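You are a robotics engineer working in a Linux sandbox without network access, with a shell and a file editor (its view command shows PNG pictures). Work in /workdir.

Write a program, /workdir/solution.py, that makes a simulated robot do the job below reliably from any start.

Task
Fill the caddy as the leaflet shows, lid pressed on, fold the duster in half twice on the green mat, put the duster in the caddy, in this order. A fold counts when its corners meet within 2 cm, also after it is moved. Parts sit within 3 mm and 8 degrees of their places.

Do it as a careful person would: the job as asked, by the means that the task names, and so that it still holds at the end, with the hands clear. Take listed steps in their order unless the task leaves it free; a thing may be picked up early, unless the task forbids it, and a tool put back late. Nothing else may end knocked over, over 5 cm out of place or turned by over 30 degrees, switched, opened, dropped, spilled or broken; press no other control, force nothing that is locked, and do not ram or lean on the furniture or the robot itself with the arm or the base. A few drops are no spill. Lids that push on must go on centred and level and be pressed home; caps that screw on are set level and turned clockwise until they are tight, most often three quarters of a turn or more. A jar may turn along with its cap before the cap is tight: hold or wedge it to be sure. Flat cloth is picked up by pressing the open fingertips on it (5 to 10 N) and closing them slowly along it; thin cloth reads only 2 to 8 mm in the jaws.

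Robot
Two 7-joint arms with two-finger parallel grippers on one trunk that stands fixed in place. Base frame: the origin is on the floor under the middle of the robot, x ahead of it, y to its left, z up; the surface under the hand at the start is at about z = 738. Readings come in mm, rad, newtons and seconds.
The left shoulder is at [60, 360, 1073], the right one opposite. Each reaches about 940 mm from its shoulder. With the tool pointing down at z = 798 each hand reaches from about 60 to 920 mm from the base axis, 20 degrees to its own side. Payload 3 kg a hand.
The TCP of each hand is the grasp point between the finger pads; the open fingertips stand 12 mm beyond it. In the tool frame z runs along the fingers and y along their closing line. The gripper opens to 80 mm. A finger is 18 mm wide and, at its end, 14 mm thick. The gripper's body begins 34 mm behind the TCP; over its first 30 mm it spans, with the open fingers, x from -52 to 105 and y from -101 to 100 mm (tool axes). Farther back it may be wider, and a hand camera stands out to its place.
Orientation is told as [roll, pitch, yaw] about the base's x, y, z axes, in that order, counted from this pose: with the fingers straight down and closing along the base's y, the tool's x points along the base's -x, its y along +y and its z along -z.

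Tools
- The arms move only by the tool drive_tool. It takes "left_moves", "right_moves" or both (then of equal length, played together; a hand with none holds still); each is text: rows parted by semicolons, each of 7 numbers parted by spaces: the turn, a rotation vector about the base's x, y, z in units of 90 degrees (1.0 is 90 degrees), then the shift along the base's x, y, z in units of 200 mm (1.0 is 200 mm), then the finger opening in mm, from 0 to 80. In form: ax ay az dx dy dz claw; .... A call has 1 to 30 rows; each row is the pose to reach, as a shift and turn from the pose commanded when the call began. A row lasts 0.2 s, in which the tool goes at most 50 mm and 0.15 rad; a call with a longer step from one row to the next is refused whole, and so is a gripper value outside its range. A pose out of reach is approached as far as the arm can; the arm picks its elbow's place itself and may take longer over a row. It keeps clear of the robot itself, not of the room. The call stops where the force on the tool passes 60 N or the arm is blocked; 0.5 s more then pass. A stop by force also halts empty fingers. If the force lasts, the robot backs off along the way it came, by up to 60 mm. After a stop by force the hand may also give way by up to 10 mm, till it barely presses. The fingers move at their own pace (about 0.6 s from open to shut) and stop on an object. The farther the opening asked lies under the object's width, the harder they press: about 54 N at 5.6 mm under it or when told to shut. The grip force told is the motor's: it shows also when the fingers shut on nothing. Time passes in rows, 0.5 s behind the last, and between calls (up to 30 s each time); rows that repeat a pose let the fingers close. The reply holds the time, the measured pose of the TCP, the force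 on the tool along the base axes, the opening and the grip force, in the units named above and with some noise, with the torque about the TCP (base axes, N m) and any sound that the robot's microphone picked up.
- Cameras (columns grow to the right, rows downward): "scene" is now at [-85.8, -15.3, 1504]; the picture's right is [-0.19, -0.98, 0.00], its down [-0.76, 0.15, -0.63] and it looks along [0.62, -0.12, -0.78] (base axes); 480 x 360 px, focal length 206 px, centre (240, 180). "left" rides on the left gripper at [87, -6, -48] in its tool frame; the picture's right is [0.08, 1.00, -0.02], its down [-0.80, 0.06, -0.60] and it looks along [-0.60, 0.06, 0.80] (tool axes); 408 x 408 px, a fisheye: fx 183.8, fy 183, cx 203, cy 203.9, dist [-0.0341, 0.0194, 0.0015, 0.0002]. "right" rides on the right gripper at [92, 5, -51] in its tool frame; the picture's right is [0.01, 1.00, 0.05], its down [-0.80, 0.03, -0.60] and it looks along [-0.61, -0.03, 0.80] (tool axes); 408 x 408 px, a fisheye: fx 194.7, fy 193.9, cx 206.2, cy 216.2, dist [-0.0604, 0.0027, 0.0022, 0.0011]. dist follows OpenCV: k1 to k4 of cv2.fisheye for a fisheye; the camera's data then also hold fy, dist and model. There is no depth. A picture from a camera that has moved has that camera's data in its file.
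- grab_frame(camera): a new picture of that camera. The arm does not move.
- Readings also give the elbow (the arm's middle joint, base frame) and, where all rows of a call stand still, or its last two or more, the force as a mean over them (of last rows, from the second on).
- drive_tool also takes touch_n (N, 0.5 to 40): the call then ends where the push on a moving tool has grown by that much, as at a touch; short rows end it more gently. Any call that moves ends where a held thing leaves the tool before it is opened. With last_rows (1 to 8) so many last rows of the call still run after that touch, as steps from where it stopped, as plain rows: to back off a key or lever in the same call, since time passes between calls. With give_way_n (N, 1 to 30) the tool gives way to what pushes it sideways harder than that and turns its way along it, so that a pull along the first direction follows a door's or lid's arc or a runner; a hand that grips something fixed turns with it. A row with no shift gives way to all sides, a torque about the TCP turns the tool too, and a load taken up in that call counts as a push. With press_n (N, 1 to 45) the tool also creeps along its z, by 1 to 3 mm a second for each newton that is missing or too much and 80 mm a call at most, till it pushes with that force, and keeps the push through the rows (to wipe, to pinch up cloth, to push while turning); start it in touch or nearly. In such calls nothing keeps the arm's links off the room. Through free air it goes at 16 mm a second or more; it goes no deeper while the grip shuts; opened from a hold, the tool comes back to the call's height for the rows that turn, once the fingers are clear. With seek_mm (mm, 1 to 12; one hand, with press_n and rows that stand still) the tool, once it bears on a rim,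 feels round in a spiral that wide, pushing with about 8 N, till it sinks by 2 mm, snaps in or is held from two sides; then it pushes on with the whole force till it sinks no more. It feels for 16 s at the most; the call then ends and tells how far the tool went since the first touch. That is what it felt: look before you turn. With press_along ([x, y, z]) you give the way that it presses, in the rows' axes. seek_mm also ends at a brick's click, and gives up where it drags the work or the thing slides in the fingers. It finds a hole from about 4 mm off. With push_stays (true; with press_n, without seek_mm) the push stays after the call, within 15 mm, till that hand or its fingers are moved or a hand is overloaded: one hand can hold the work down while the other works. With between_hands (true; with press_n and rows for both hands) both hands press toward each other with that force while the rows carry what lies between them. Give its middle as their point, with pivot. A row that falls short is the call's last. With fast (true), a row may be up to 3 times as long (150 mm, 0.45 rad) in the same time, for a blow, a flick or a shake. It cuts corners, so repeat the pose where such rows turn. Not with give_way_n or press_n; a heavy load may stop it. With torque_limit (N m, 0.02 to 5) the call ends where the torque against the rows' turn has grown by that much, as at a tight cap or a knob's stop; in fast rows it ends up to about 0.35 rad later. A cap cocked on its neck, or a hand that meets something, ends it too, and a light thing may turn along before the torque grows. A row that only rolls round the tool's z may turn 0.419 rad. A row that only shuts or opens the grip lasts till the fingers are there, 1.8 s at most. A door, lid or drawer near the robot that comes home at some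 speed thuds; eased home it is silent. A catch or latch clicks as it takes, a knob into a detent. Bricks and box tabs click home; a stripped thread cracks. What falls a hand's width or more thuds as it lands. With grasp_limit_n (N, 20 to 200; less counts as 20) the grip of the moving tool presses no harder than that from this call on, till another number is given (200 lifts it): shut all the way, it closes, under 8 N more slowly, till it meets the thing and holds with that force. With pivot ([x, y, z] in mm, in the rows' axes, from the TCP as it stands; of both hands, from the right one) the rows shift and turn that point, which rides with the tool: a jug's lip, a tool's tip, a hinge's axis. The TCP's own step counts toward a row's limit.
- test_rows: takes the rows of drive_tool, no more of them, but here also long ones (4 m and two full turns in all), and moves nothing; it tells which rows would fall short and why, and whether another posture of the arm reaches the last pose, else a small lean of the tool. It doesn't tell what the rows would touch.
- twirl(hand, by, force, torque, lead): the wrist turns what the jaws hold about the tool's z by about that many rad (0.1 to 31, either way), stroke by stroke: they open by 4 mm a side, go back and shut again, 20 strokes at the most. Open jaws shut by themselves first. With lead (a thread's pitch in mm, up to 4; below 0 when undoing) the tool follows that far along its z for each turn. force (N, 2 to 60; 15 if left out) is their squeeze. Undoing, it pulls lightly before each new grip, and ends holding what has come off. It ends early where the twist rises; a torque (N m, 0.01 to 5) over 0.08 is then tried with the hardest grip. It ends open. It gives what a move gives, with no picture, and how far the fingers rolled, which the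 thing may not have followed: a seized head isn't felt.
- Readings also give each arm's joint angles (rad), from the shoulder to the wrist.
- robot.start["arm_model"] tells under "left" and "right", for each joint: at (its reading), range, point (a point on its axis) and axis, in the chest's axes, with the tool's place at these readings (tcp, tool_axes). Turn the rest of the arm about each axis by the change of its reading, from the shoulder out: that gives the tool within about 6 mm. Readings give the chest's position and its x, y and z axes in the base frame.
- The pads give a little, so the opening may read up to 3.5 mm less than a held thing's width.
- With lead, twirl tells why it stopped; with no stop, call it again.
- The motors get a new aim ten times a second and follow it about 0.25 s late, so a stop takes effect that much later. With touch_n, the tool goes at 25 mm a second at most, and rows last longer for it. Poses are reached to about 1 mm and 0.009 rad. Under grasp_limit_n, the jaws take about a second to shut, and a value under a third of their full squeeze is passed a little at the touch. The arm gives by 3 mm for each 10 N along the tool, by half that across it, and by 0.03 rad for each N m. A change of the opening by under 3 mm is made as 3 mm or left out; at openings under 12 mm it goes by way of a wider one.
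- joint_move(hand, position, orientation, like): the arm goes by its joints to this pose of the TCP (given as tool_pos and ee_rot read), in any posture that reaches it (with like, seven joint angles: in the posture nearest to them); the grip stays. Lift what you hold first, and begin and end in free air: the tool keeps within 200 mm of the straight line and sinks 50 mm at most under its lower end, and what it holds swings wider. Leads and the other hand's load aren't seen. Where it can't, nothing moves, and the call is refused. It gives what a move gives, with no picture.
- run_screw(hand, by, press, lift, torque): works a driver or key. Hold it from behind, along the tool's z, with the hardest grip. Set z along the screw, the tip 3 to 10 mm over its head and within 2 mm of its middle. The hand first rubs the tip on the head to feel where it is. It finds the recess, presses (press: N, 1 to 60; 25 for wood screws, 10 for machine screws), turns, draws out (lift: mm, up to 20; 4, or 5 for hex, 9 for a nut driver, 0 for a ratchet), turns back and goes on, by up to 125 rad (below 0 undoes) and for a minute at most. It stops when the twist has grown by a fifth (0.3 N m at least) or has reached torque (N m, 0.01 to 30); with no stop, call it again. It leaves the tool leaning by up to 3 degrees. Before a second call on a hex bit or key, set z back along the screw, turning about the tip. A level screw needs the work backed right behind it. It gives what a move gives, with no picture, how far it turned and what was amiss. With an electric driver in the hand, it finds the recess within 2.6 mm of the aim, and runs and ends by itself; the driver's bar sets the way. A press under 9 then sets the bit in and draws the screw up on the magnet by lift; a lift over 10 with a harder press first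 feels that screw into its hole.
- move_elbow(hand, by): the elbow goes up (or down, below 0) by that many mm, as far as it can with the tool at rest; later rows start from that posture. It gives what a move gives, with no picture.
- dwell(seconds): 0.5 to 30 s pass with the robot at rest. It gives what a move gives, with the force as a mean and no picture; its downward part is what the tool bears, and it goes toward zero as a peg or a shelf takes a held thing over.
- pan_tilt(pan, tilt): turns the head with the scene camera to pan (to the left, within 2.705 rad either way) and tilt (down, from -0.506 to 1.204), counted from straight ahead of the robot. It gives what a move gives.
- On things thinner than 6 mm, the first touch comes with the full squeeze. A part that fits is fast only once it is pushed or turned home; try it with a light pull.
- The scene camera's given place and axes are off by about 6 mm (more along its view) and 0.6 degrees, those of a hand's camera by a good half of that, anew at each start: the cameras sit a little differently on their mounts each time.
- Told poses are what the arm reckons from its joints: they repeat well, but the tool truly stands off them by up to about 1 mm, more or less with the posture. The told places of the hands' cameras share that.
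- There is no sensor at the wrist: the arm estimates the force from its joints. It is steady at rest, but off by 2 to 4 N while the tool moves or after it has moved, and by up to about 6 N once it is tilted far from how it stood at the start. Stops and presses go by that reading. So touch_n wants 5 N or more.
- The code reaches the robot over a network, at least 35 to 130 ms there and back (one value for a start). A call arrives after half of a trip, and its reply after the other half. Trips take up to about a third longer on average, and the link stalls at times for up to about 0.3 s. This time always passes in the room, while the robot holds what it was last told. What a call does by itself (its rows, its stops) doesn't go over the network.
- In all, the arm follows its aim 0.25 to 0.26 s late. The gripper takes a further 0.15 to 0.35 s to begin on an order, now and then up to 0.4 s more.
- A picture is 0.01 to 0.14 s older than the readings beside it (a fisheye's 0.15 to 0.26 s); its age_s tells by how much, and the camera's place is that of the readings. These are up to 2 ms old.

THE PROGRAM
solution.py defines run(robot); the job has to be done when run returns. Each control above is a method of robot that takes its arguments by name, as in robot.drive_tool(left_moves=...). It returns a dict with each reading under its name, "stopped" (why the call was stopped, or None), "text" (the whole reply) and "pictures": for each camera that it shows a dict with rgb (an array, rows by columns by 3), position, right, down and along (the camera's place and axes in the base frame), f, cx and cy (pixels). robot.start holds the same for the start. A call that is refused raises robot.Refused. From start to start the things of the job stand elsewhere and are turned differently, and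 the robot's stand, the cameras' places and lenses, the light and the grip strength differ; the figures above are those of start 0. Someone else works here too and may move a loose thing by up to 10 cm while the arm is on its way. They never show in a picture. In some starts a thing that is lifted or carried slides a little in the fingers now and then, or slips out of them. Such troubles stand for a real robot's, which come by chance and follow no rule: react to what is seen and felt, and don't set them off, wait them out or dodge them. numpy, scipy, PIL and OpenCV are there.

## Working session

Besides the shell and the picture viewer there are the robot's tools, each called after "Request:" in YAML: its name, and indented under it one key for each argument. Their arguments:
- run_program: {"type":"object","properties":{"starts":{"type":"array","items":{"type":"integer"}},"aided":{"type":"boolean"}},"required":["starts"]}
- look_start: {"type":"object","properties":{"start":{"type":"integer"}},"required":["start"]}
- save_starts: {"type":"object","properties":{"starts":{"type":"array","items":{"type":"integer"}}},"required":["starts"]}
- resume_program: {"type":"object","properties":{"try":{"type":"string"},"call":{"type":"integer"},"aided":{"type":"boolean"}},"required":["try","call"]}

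Start 0 reads:
time_s: 0.0
left_tool_pos: [575.5, 290.0, 1047.3]
left_ee_rot: [0.0, 0.0, 0.0]
left_wrist_force: [0.0, 0.0, 0.0]
left_ft_torque: [0.0, 0.0, 0.0]
left_grip_width: 80.0
left_gripper_force: 0.0
left_joint angles: [0.087, -0.056, 0.047, 2.199, 0.003, 0.998, 0.133]
left_elbow: [124.2, 350.0, 1393.1]
right_tool_pos: [493.1, -205.5, 1002.9]
right_ee_rot: [0.0, 0.0, 0.0]
right_wrist_force: [0.0, 0.0, 0.0]
right_ft_torque: [0.0, 0.0, 0.0]
right_grip_width: 80.0
right_gripper_force: 0.0
right_joint angles: [0.244, -0.171, 0.098, 2.454, 0.023, 0.859, 0.326]
right_elbow: [83.9, -345.9, 1397.9]
chest position: [-0.1, -0.1, 1073.1]
chest axes: [[1.0, 0.0, 0.0], [0.0, 1.0, 0.0], [0.0, 0.0, 1.0]]
head pan, tilt: [-0.194, 0.892]
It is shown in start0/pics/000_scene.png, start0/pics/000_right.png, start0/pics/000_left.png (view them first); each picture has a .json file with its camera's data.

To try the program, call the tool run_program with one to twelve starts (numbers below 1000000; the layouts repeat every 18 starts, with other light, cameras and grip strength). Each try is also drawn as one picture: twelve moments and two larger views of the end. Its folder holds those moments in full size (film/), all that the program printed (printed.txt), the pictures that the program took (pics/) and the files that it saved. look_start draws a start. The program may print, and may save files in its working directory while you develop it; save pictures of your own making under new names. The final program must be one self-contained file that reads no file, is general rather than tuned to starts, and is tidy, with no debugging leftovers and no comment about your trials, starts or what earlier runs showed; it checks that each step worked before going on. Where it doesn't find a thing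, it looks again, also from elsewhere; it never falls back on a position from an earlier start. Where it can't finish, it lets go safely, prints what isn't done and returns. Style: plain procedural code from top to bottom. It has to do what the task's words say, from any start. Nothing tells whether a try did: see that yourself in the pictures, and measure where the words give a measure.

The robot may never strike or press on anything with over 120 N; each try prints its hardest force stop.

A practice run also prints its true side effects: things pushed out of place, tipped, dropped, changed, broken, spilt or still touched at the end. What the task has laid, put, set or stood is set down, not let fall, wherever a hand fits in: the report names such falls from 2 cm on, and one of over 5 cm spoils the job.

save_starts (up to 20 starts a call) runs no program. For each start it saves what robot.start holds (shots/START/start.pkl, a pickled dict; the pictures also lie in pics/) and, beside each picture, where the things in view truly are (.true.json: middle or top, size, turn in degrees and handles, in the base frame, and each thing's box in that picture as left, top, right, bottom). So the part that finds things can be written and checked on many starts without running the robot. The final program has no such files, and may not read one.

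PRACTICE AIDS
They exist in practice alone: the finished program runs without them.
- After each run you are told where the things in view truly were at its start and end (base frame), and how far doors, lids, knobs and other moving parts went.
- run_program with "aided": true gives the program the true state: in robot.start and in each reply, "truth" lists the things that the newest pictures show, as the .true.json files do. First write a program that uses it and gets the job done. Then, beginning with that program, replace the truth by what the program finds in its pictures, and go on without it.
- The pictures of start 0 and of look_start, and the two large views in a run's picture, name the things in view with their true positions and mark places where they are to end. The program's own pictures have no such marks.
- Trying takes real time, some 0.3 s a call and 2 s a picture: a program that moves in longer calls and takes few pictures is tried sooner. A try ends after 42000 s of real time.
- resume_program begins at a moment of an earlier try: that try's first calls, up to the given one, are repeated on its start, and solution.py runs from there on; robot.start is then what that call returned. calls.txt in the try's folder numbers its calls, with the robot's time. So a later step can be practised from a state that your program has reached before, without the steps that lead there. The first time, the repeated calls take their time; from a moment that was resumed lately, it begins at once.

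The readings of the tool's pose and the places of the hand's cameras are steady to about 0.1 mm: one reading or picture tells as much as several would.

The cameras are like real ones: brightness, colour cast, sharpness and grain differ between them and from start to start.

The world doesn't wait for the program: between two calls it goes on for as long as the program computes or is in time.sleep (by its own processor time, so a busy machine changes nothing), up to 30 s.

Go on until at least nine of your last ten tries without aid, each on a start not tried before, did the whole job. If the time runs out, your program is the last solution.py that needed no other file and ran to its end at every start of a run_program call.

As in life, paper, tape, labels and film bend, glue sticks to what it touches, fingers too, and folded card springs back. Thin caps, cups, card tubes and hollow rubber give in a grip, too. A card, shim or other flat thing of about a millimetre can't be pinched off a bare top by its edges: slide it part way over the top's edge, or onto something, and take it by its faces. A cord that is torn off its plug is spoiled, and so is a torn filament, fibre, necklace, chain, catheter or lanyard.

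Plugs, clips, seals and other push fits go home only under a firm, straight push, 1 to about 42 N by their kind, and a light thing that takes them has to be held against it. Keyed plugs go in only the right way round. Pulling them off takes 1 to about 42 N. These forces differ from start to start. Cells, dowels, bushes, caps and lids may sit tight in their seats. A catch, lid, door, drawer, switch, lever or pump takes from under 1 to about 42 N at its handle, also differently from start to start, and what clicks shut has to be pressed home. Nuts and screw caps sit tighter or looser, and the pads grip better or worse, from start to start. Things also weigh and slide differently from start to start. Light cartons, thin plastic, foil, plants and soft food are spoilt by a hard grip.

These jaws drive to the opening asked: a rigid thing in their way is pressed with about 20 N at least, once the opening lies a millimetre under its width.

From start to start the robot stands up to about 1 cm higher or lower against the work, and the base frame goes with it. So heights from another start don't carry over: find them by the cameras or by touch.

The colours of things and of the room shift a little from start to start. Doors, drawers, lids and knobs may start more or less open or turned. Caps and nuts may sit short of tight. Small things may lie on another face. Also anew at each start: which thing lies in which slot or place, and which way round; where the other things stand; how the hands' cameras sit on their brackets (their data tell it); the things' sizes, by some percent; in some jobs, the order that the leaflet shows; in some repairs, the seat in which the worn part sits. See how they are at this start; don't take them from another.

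```bash
cd /workdir && ls -laR . | head -50 && cat start0/pics/*.json
```

```text
.:
total 16
drwxr-xr-x  4 agent agent 4096 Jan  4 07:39 .
drwxr-xr-x 22 root  root  4096 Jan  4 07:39 ..
drwxr-xr-x  2 agent agent 4096 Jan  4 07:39 pics
drwxr-xr-x  3 agent agent 4096 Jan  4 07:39 start0

./pics:
total 8
drwxr-xr-x 2 agent agent 4096 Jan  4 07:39 .
drwxr-xr-x 4 agent agent 4096 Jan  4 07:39 ..

./start0:
total 12
drwxr-xr-x 3 agent agent 4096 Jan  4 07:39 .
drwxr-xr-x 4 agent agent 4096 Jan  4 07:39 ..
drwxr-xr-x 2 agent agent 4096 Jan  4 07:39 pics

./start0/pics:
total 640
drwxr-xr-x 2 agent agent   4096 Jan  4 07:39 .
drwxr-xr-x 3 agent agent   4096 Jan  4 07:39 ..
-rw-r--r-- 1 agent agent    272 Jan  1  1970 000_left.json
-rw-r--r-- 1 agent agent 187256 Jan  1  1970 000_left.png
-rw-r--r-- 1 agent agent    275 Jan  1  1970 000_right.json
-rw-r--r-- 1 agent agent 205855 Jan  1  1970 000_right.png
-rw-r--r-- 1 agent agent    196 Jan  1  1970 000_scene.json
-rw-r--r-- 1 agent agent 236544 Jan  1  1970 000_scene.png
{"position": [488.3, 284.5, 1094.2], "right": [-0.0818, 0.9965, 0.0148], "down": [0.7996, 0.0567, 0.5978], "along": [0.5949, 0.0608, -0.8016], "f": 183.8, "cx": 203.0, "cy": 203.9, "fy": 183.0, "dist": [-0.0341, 0.0194, 0.0015, 0.0002], "model": "fisheye", "age_s": 0.158}{"position": [400.7, -201.5, 1053.0], "right": [-0.0066, 0.9989, -0.0457], "down": [0.7973, 0.0328, 0.6027], "along": [0.6036, -0.0325, -0.7967], "f": 194.7, "cx": 206.2, "cy": 216.2, "fy": 193.9, "dist": [-0.0604, 0.0027, 0.0022, 0.0011], "model": "fisheye", "age_s": 0.249}{"position": [-85.8, -15.3, 1504.0], "right": [-0.1933, -0.9811, 0.0], "down": [-0.764, 0.1505, -0.6275], "along": [0.6156, -0.1213, -0.7786], "f": 205.6, "cx": 240.0, "cy": 180.0, "age_s": 0.096}
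```

View /workdir/start0/pics/000_scene.png

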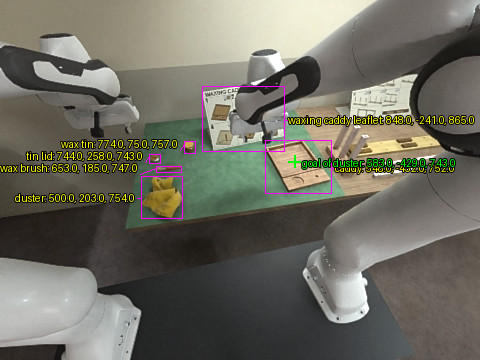

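View /workdir/start0/pics/000_right.png

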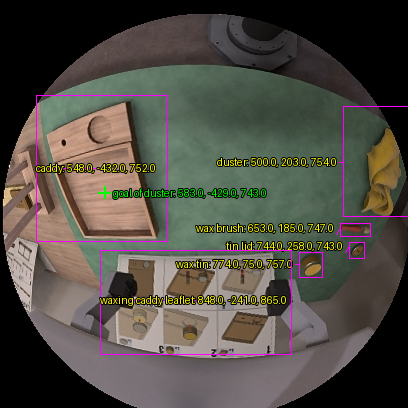

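View /workdir/start0/pics/000_left.png

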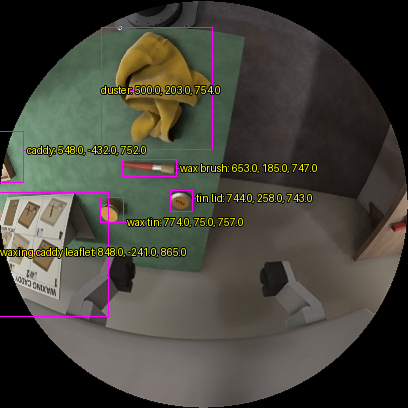

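Request:
save_starts:
  starts: [0,1,2,3,4,5,6,7,8,9,10,11,12,13,14,15,16,17]

```text
shots/0: start.pkl, pics/000_scene.true.json, pics/000_right.true.json, pics/000_left.true.json
shots/1: start.pkl, pics/000_scene.true.json, pics/000_right.true.json, pics/000_left.true.json
shots/2: start.pkl, pics/000_scene.true.json, pics/000_right.true.json, pics/000_left.true.json
shots/3: start.pkl, pics/000_scene.true.json, pics/000_right.true.json, pics/000_left.true.json
shots/4: start.pkl, pics/000_scene.true.json, pics/000_right.true.json, pics/000_left.true.json
shots/5: start.pkl, pics/000_scene.true.json, pics/000_right.true.json, pics/000_left.true.json
shots/6: start.pkl, pics/000_scene.true.json, pics/000_right.true.json, pics/000_left.true.json
shots/7: start.pkl, pics/000_scene.true.json, pics/000_right.true.json, pics/000_left.true.json
shots/8: start.pkl, pics/000_scene.true.json, pics/000_right.true.json, pics/000_left.true.json
shots/9: start.pkl, pics/000_scene.true.json, pics/000_right.true.json, pics/000_left.true.json
shots/10: start.pkl, pics/000_scene.true.json, pics/000_right.true.json, pics/000_left.true.json
shots/11: start.pkl, pics/000_scene.true.json, pics/000_right.true.json, pics/000_left.true.json
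shots/12: start.pkl, pics/000_scene.true.json, pics/000_right.true.json, pics/000_left.true.json
shots/13: start.pkl, pics/000_scene.true.json, pics/000_right.true.json, pics/000_left.true.json
shots/14: start.pkl, pics/000_scene.true.json, pics/000_right.true.json, pics/000_left.true.json
shots/15: start.pkl, pics/000_scene.true.json, pics/000_right.true.json, pics/000_left.true.json
shots/16: start.pkl, pics/000_scene.true.json, pics/000_right.true.json, pics/000_left.true.json
shots/17: start.pkl, pics/000_scene.true.json, pics/000_right.true.json, pics/000_left.true.json
```

Request:
look_start:
  start: 1

```text
time_s: 0.0
left_tool_pos: [535.8, 374.2, 988.5]
left_ee_rot: [0.0, 0.001, 0.0]
left_wrist_force: [0.0, 0.0, 0.0]
left_ft_torque: [0.0, 0.0, 0.0]
left_grip_width: 79.9
left_gripper_force: 0.2
left_joint angles: [-0.035, -0.101, 0.005, 2.417, 0.002, 0.826, -0.031]
left_elbow: [110.0, 360.8, 1396.1]
right_tool_pos: [496.2, -162.9, 1009.8]
right_ee_rot: [0.0, 0.0, 0.002]
right_wrist_force: [0.0, 0.0, 0.0]
right_ft_torque: [0.0, 0.0, 0.0]
right_grip_width: 79.9
right_gripper_force: 0.1
right_joint angles: [0.323, -0.129, 0.101, 2.388, 0.017, 0.883, 0.412]
right_elbow: [96.0, -339.0, 1397.1]
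chest position: [-0.2, 0.1, 1072.9]
chest axes: [[1.0, 0.0004, 0.0], [-0.0004, 1.0, 0.0], [0.0, 0.0, 1.0]]
head pan, tilt: [-0.127, 0.946]
pictures: runs/002_start1/pics/000_scene.png, runs/002_start1/pics/000_right.png, runs/002_start1/pics/000_left.png
```

```bash
cd /workdir && ls shots/0 shots/0/pics && cat shots/0/pics/000_scene.true.json && echo && cat shots/1/pics/000_scene.true.json && python3 -c "
import pickle
d=pickle.load(open('shots/0/start.pkl','rb'))
for k,v in d.items():
    if k!='pictures': print(k, v)
    else:
        for c,p in v.items(): print(c, {a:(b if a!='rgb' else b.shape) for a,b in p.items()})
"; nproc; free -g; python3 -V; pip list 2>/dev/null
```

```text
shots/0:
pics
start.pkl

shots/0/pics:
000_left.json
000_left.png
000_left.true.json
000_right.json
000_right.png
000_right.true.json
000_scene.json
000_scene.png
000_scene.true.json
{"time_s": 0.0, "things": [{"name": "wax tin", "centre": [774.0, 75.0, 757.0], "size": [53.0, 53.0, 39.0], "yaw": 113.0, "tilt": 0, "foot_top_z": [738.0, 777.0], "box": [184, 141, 195, 153]}, {"name": "wax brush", "centre": [653.0, 185.0, 747.0], "size": [22.0, 22.0, 119.0], "yaw": 169.0, "tilt": 88, "foot_top_z": [731.0, 762.0], "box": [156, 166, 181, 172]}, {"name": "tin lid", "centre": [744.0, 258.0, 743.0], "size": [54.0, 54.0, 11.0], "yaw": 63.0, "tilt": 0, "foot_top_z": [738.0, 748.0], "box": [149, 154, 160, 163]}, {"name": "duster", "centre": [500.0, 203.0, 754.0], "corners": [[594.0, 240.0, 753.0], [473.0, 301.0, 738.0], [377.0, 172.0, 740.0], [589.0, 159.0, 752.0]], "top_z": 796.0, "own_corners": [[593.0, 241.0, 739.0], [589.0, 159.0, 752.0], [394.0, 193.0, 738.0], [473.0, 301.0, 738.0]], "lies_open": 0.27, "box": [141, 176, 182, 218]}, {"name": "green mat", "top": [699.0, -129.0, 738.0], "size": [930.0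, 690.0], "yaw": -92.0}, {"name": "caddy", "top": [583.0, -429.0, 743.0], "size": [191.0, 191.0], "yaw": -85.0}, {"name": "caddy", "centre": [548.0, -432.0, 752.0], "size": [210.0, 280.0, 29.0], "yaw": -85.0, "tilt": 0, "foot_top_z": [738.0, 767.0], "box": [265, 140, 331, 193]}, {"name": "waxing caddy leaflet", "centre": [848.0, -241.0, 865.0], "size": [403.0, 185.0, 255.0], "yaw": -85.0, "tilt": 0, "foot_top_z": [738.0, 992.0], "box": [202, 86, 284, 151]}]}
{"time_s": 0.0, "things": [{"name": "wax tin", "centre": [677.0, 107.0, 757.0], "size": [52.0, 52.0, 39.0], "yaw": 119.0, "tilt": 0, "foot_top_z": [737.0, 776.0], "box": [197, 140, 208, 152]}, {"name": "wax brush", "centre": [596.0, 255.0, 746.0], "size": [22.0, 22.0, 118.0], "yaw": 179.0, "tilt": 88, "foot_top_z": [730.0, 762.0], "box": [161, 158, 186, 166]}, {"name": "tin lid", "centre": [503.0, 366.0, 743.0], "size": [54.0, 54.0, 11.0], "yaw": -170.0, "tilt": 0, "foot_top_z": [737.0, 748.0], "box": [142, 174, 155, 185]}, {"name": "duster", "centre": [439.0, 126.0, 755.0], "corners": [[534.0, 129.0, 741.0], [483.0, 210.0, 765.0], [339.0, 143.0, 742.0], [422.0, 30.0, 738.0]], "top_z": 792.0, "own_corners": [[479.0, 187.0, 738.0], [534.0, 129.0, 741.0], [382.0, 115.0, 738.0], [344.0, 155.0, 738.0]], "lies_open": 0.24, "box": [180, 168, 221, 205]}, {"name": "green mat", "top": [699.0, -45.0, 737.0], "size": [930.0, 690.0], "yaw": -82.0}, {"name": "caddy", "top": [637.0, -374.0, 743.0], "size": [190.0, 190.0], "yaw": -86.0}, {"name": "caddy", "centre": [603.0, -376.0, 752.0], "size": [209.0, 279.0, 29.0], "yaw": -86.0, "tilt": 0, "foot_top_z": [737.0, 766.0], "box": [270, 126, 328, 174]}]}stopped None
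text time_s: 0.0
left_tool_pos: [575.5, 290.0, 1047.3]
left_ee_rot: [0.0, 0.0, 0.0]
left_wrist_force: [0.0, 0.0, 0.0]
left_ft_torque: [0.0, 0.0, 0.0]
left_grip_width: 80.0
left_gripper_force: 0.0
left_joint angles: [0.087, -0.056, 0.047, 2.199, 0.003, 0.998, 0.133]
left_elbow: [124.2, 350.0, 1393.1]
right_tool_pos: [493.1, -205.5, 1002.9]
right_ee_rot: [0.0, 0.0, 0.0]
right_wrist_force: [0.0, 0.0, 0.0]
right_ft_torque: [0.0, 0.0, 0.0]
right_grip_width: 80.0
right_gripper_force: 0.0
right_joint angles: [0.244, -0.171, 0.098, 2.454, 0.023, 0.859, 0.326]
right_elbow: [83.9, -345.9, 1397.9]
chest position: [-0.1, -0.1, 1073.1]
chest axes: [[1.0, 0.0, 0.0], [0.0, 1.0, 0.0], [0.0, 0.0, 1.0]]
head pan, tilt: [-0.194, 0.892]
time_s 0.0
left_tool_pos [575.5, 290.0, 1047.3]
left_ee_rot [0.0, 0.0, 0.0]
left_wrist_force [0.0, 0.0, 0.0]
left_ft_torque [0.0, 0.0, 0.0]
left_grip_width 80.0
left_gripper_force 0.0
left_joint angles [0.087, -0.056, 0.047, 2.199, 0.003, 0.998, 0.133]
left_elbow [124.2, 350.0, 1393.1]
right_tool_pos [493.1, -205.5, 1002.9]
right_ee_rot [0.0, 0.0, 0.0]
right_wrist_force [0.0, 0.0, 0.0]
right_ft_torque [0.0, 0.0, 0.0]
right_grip_width 80.0
right_gripper_force 0.0
right_joint angles [0.244, -0.171, 0.098, 2.454, 0.023, 0.859, 0.326]
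right_elbow [83.9, -345.9, 1397.9]
chest position [-0.1, -0.1, 1073.1]
chest axes [[1.0, 0.0, 0.0], [0.0, 1.0, 0.0], [0.0, 0.0, 1.0]]
head pan, tilt [-0.194, 0.892]
scene {'position': array([ -85.8,  -15.3, 1504. ]), 'right': array([-0.1933, -0.9811,  0.    ]), 'down': array([-0.764 ,  0.1505, -0.6275]), 'along': array([ 0.6156, -0.1213, -0.7786]), 'f': 205.6, 'cx': 240.0, 'cy': 180.0, 'age_s': 0.096, 'rgb': (360, 480, 3)}
right {'position': array([ 400.7, -201.5, 1053. ]), 'right': array([-0.0066,  0.9989, -0.0457]), 'down': array([0.7973, 0.0328, 0.6027]), 'along': array([ 0.6036, -0.0325, -0.7967]), 'f': 194.7, 'cx': 206.2, 'cy': 216.2, 'fy': 193.9, 'dist': array([-0.0604,  0.0027,  0.0022,  0.0011]), 'model': 'fisheye', 'age_s': 0.249, 'rgb': (408, 408, 3)}
left {'position': array([ 488.3,  284.5, 1094.2]), 'right': array([-0.0818,  0.9965,  0.0148]), 'down': array([0.7996, 0.0567, 0.5978]), 'along': array([ 0.5949,  0.0608, -0.8016]), 'f': 183.8, 'cx': 203.0, 'cy': 203.9, 'fy': 183.0, 'dist': array([-0.0341,  0.0194,  0.0015,  0.0002]), 'model': 'fisheye', 'age_s': 0.158, 'rgb': (408, 408, 3)}
arm_model {'left': {'at': [0.08657, -0.0562, 0.04782, 2.19964, 0.00332, 0.99815, 0.13299], 'range': [[-2.86234, 2.86234], [-1.72788, 1.72788], [-2.86234, 2.86234], [0.10472, 3.03687], [-2.86234, 2.86234], [-0.57596, 3.12414], [-3.64774, 2.07694]], 'point': [[60.0, 360.0, 0.0], [60.0, 360.0, 0.0], [42.3, 361.5, 315.5], [123.9, 350.5, 320.1], [488.1, 301.6, 181.4], [488.1, 301.6, 181.4], [575.4, 290.0, 74.4]], 'axis': [[0.0, 0.0, -1.0], [0.0865, 0.9962, 0.0], [0.0559, -0.0049, -0.9984], [0.134, 0.991, 0.0027], [-0.8331, 0.1112, 0.5419], [0.1322, 0.9912, -0.0001], [0.0, 0.0001, 1.0]], 'slides': [False, False, False, False, False, False, False], 'tcp': [575.4, 290.0, -25.6], 'tool_axes':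 [[-1.0, -0.0004, 0.0], [-0.0004, 1.0, -0.0001], [0.0, -0.0001, -1.0]]}, 'right': {'at': [0.24435, -0.17191, 0.09774, 2.45463, 0.02199, 0.85783, 0.3262], 'range': [[-2.86234, 2.86234], [-1.72788, 1.72788], [-2.86234, 2.86234], [0.10472, 3.03687], [-2.86234, 2.86234], [-0.57596, 3.12414], [-3.64774, 2.07694]], 'point': [[60.0, -360.0, 0.0], [60.0, -360.0, 0.0], [7.6, -373.1, 311.3], [84.1, -345.7, 325.4], [409.8, -233.6, 136.7], [409.8, -233.6, 136.7], [493.2, -205.4, 29.7]], 'axis': [[0.0, 0.0, 1.0], [-0.2419, 0.9703, 0.0], [-0.1659, -0.0414, 0.9853], [-0.334, 0.9424, -0.0167], [0.7167, 0.2424, -0.6539], [-0.3205, 0.9473, 0.0], [0.0002, 0.0001, -1.0]], 'slides': [False, False, False, False, False, False, False], 'tcp': [493.2, -205.4, -70.3], 'tool_axes': [[-1.0, 0.0, -0.0002], [0.0, 1.0, 0.0001], [0.0002, 0.0001, -1.0]]}}
2
               total        used        free      shared  buff/cache   available
Mem:               3           0           3           0           0           3
Swap:              0           0           0
Python 3.13.15
```

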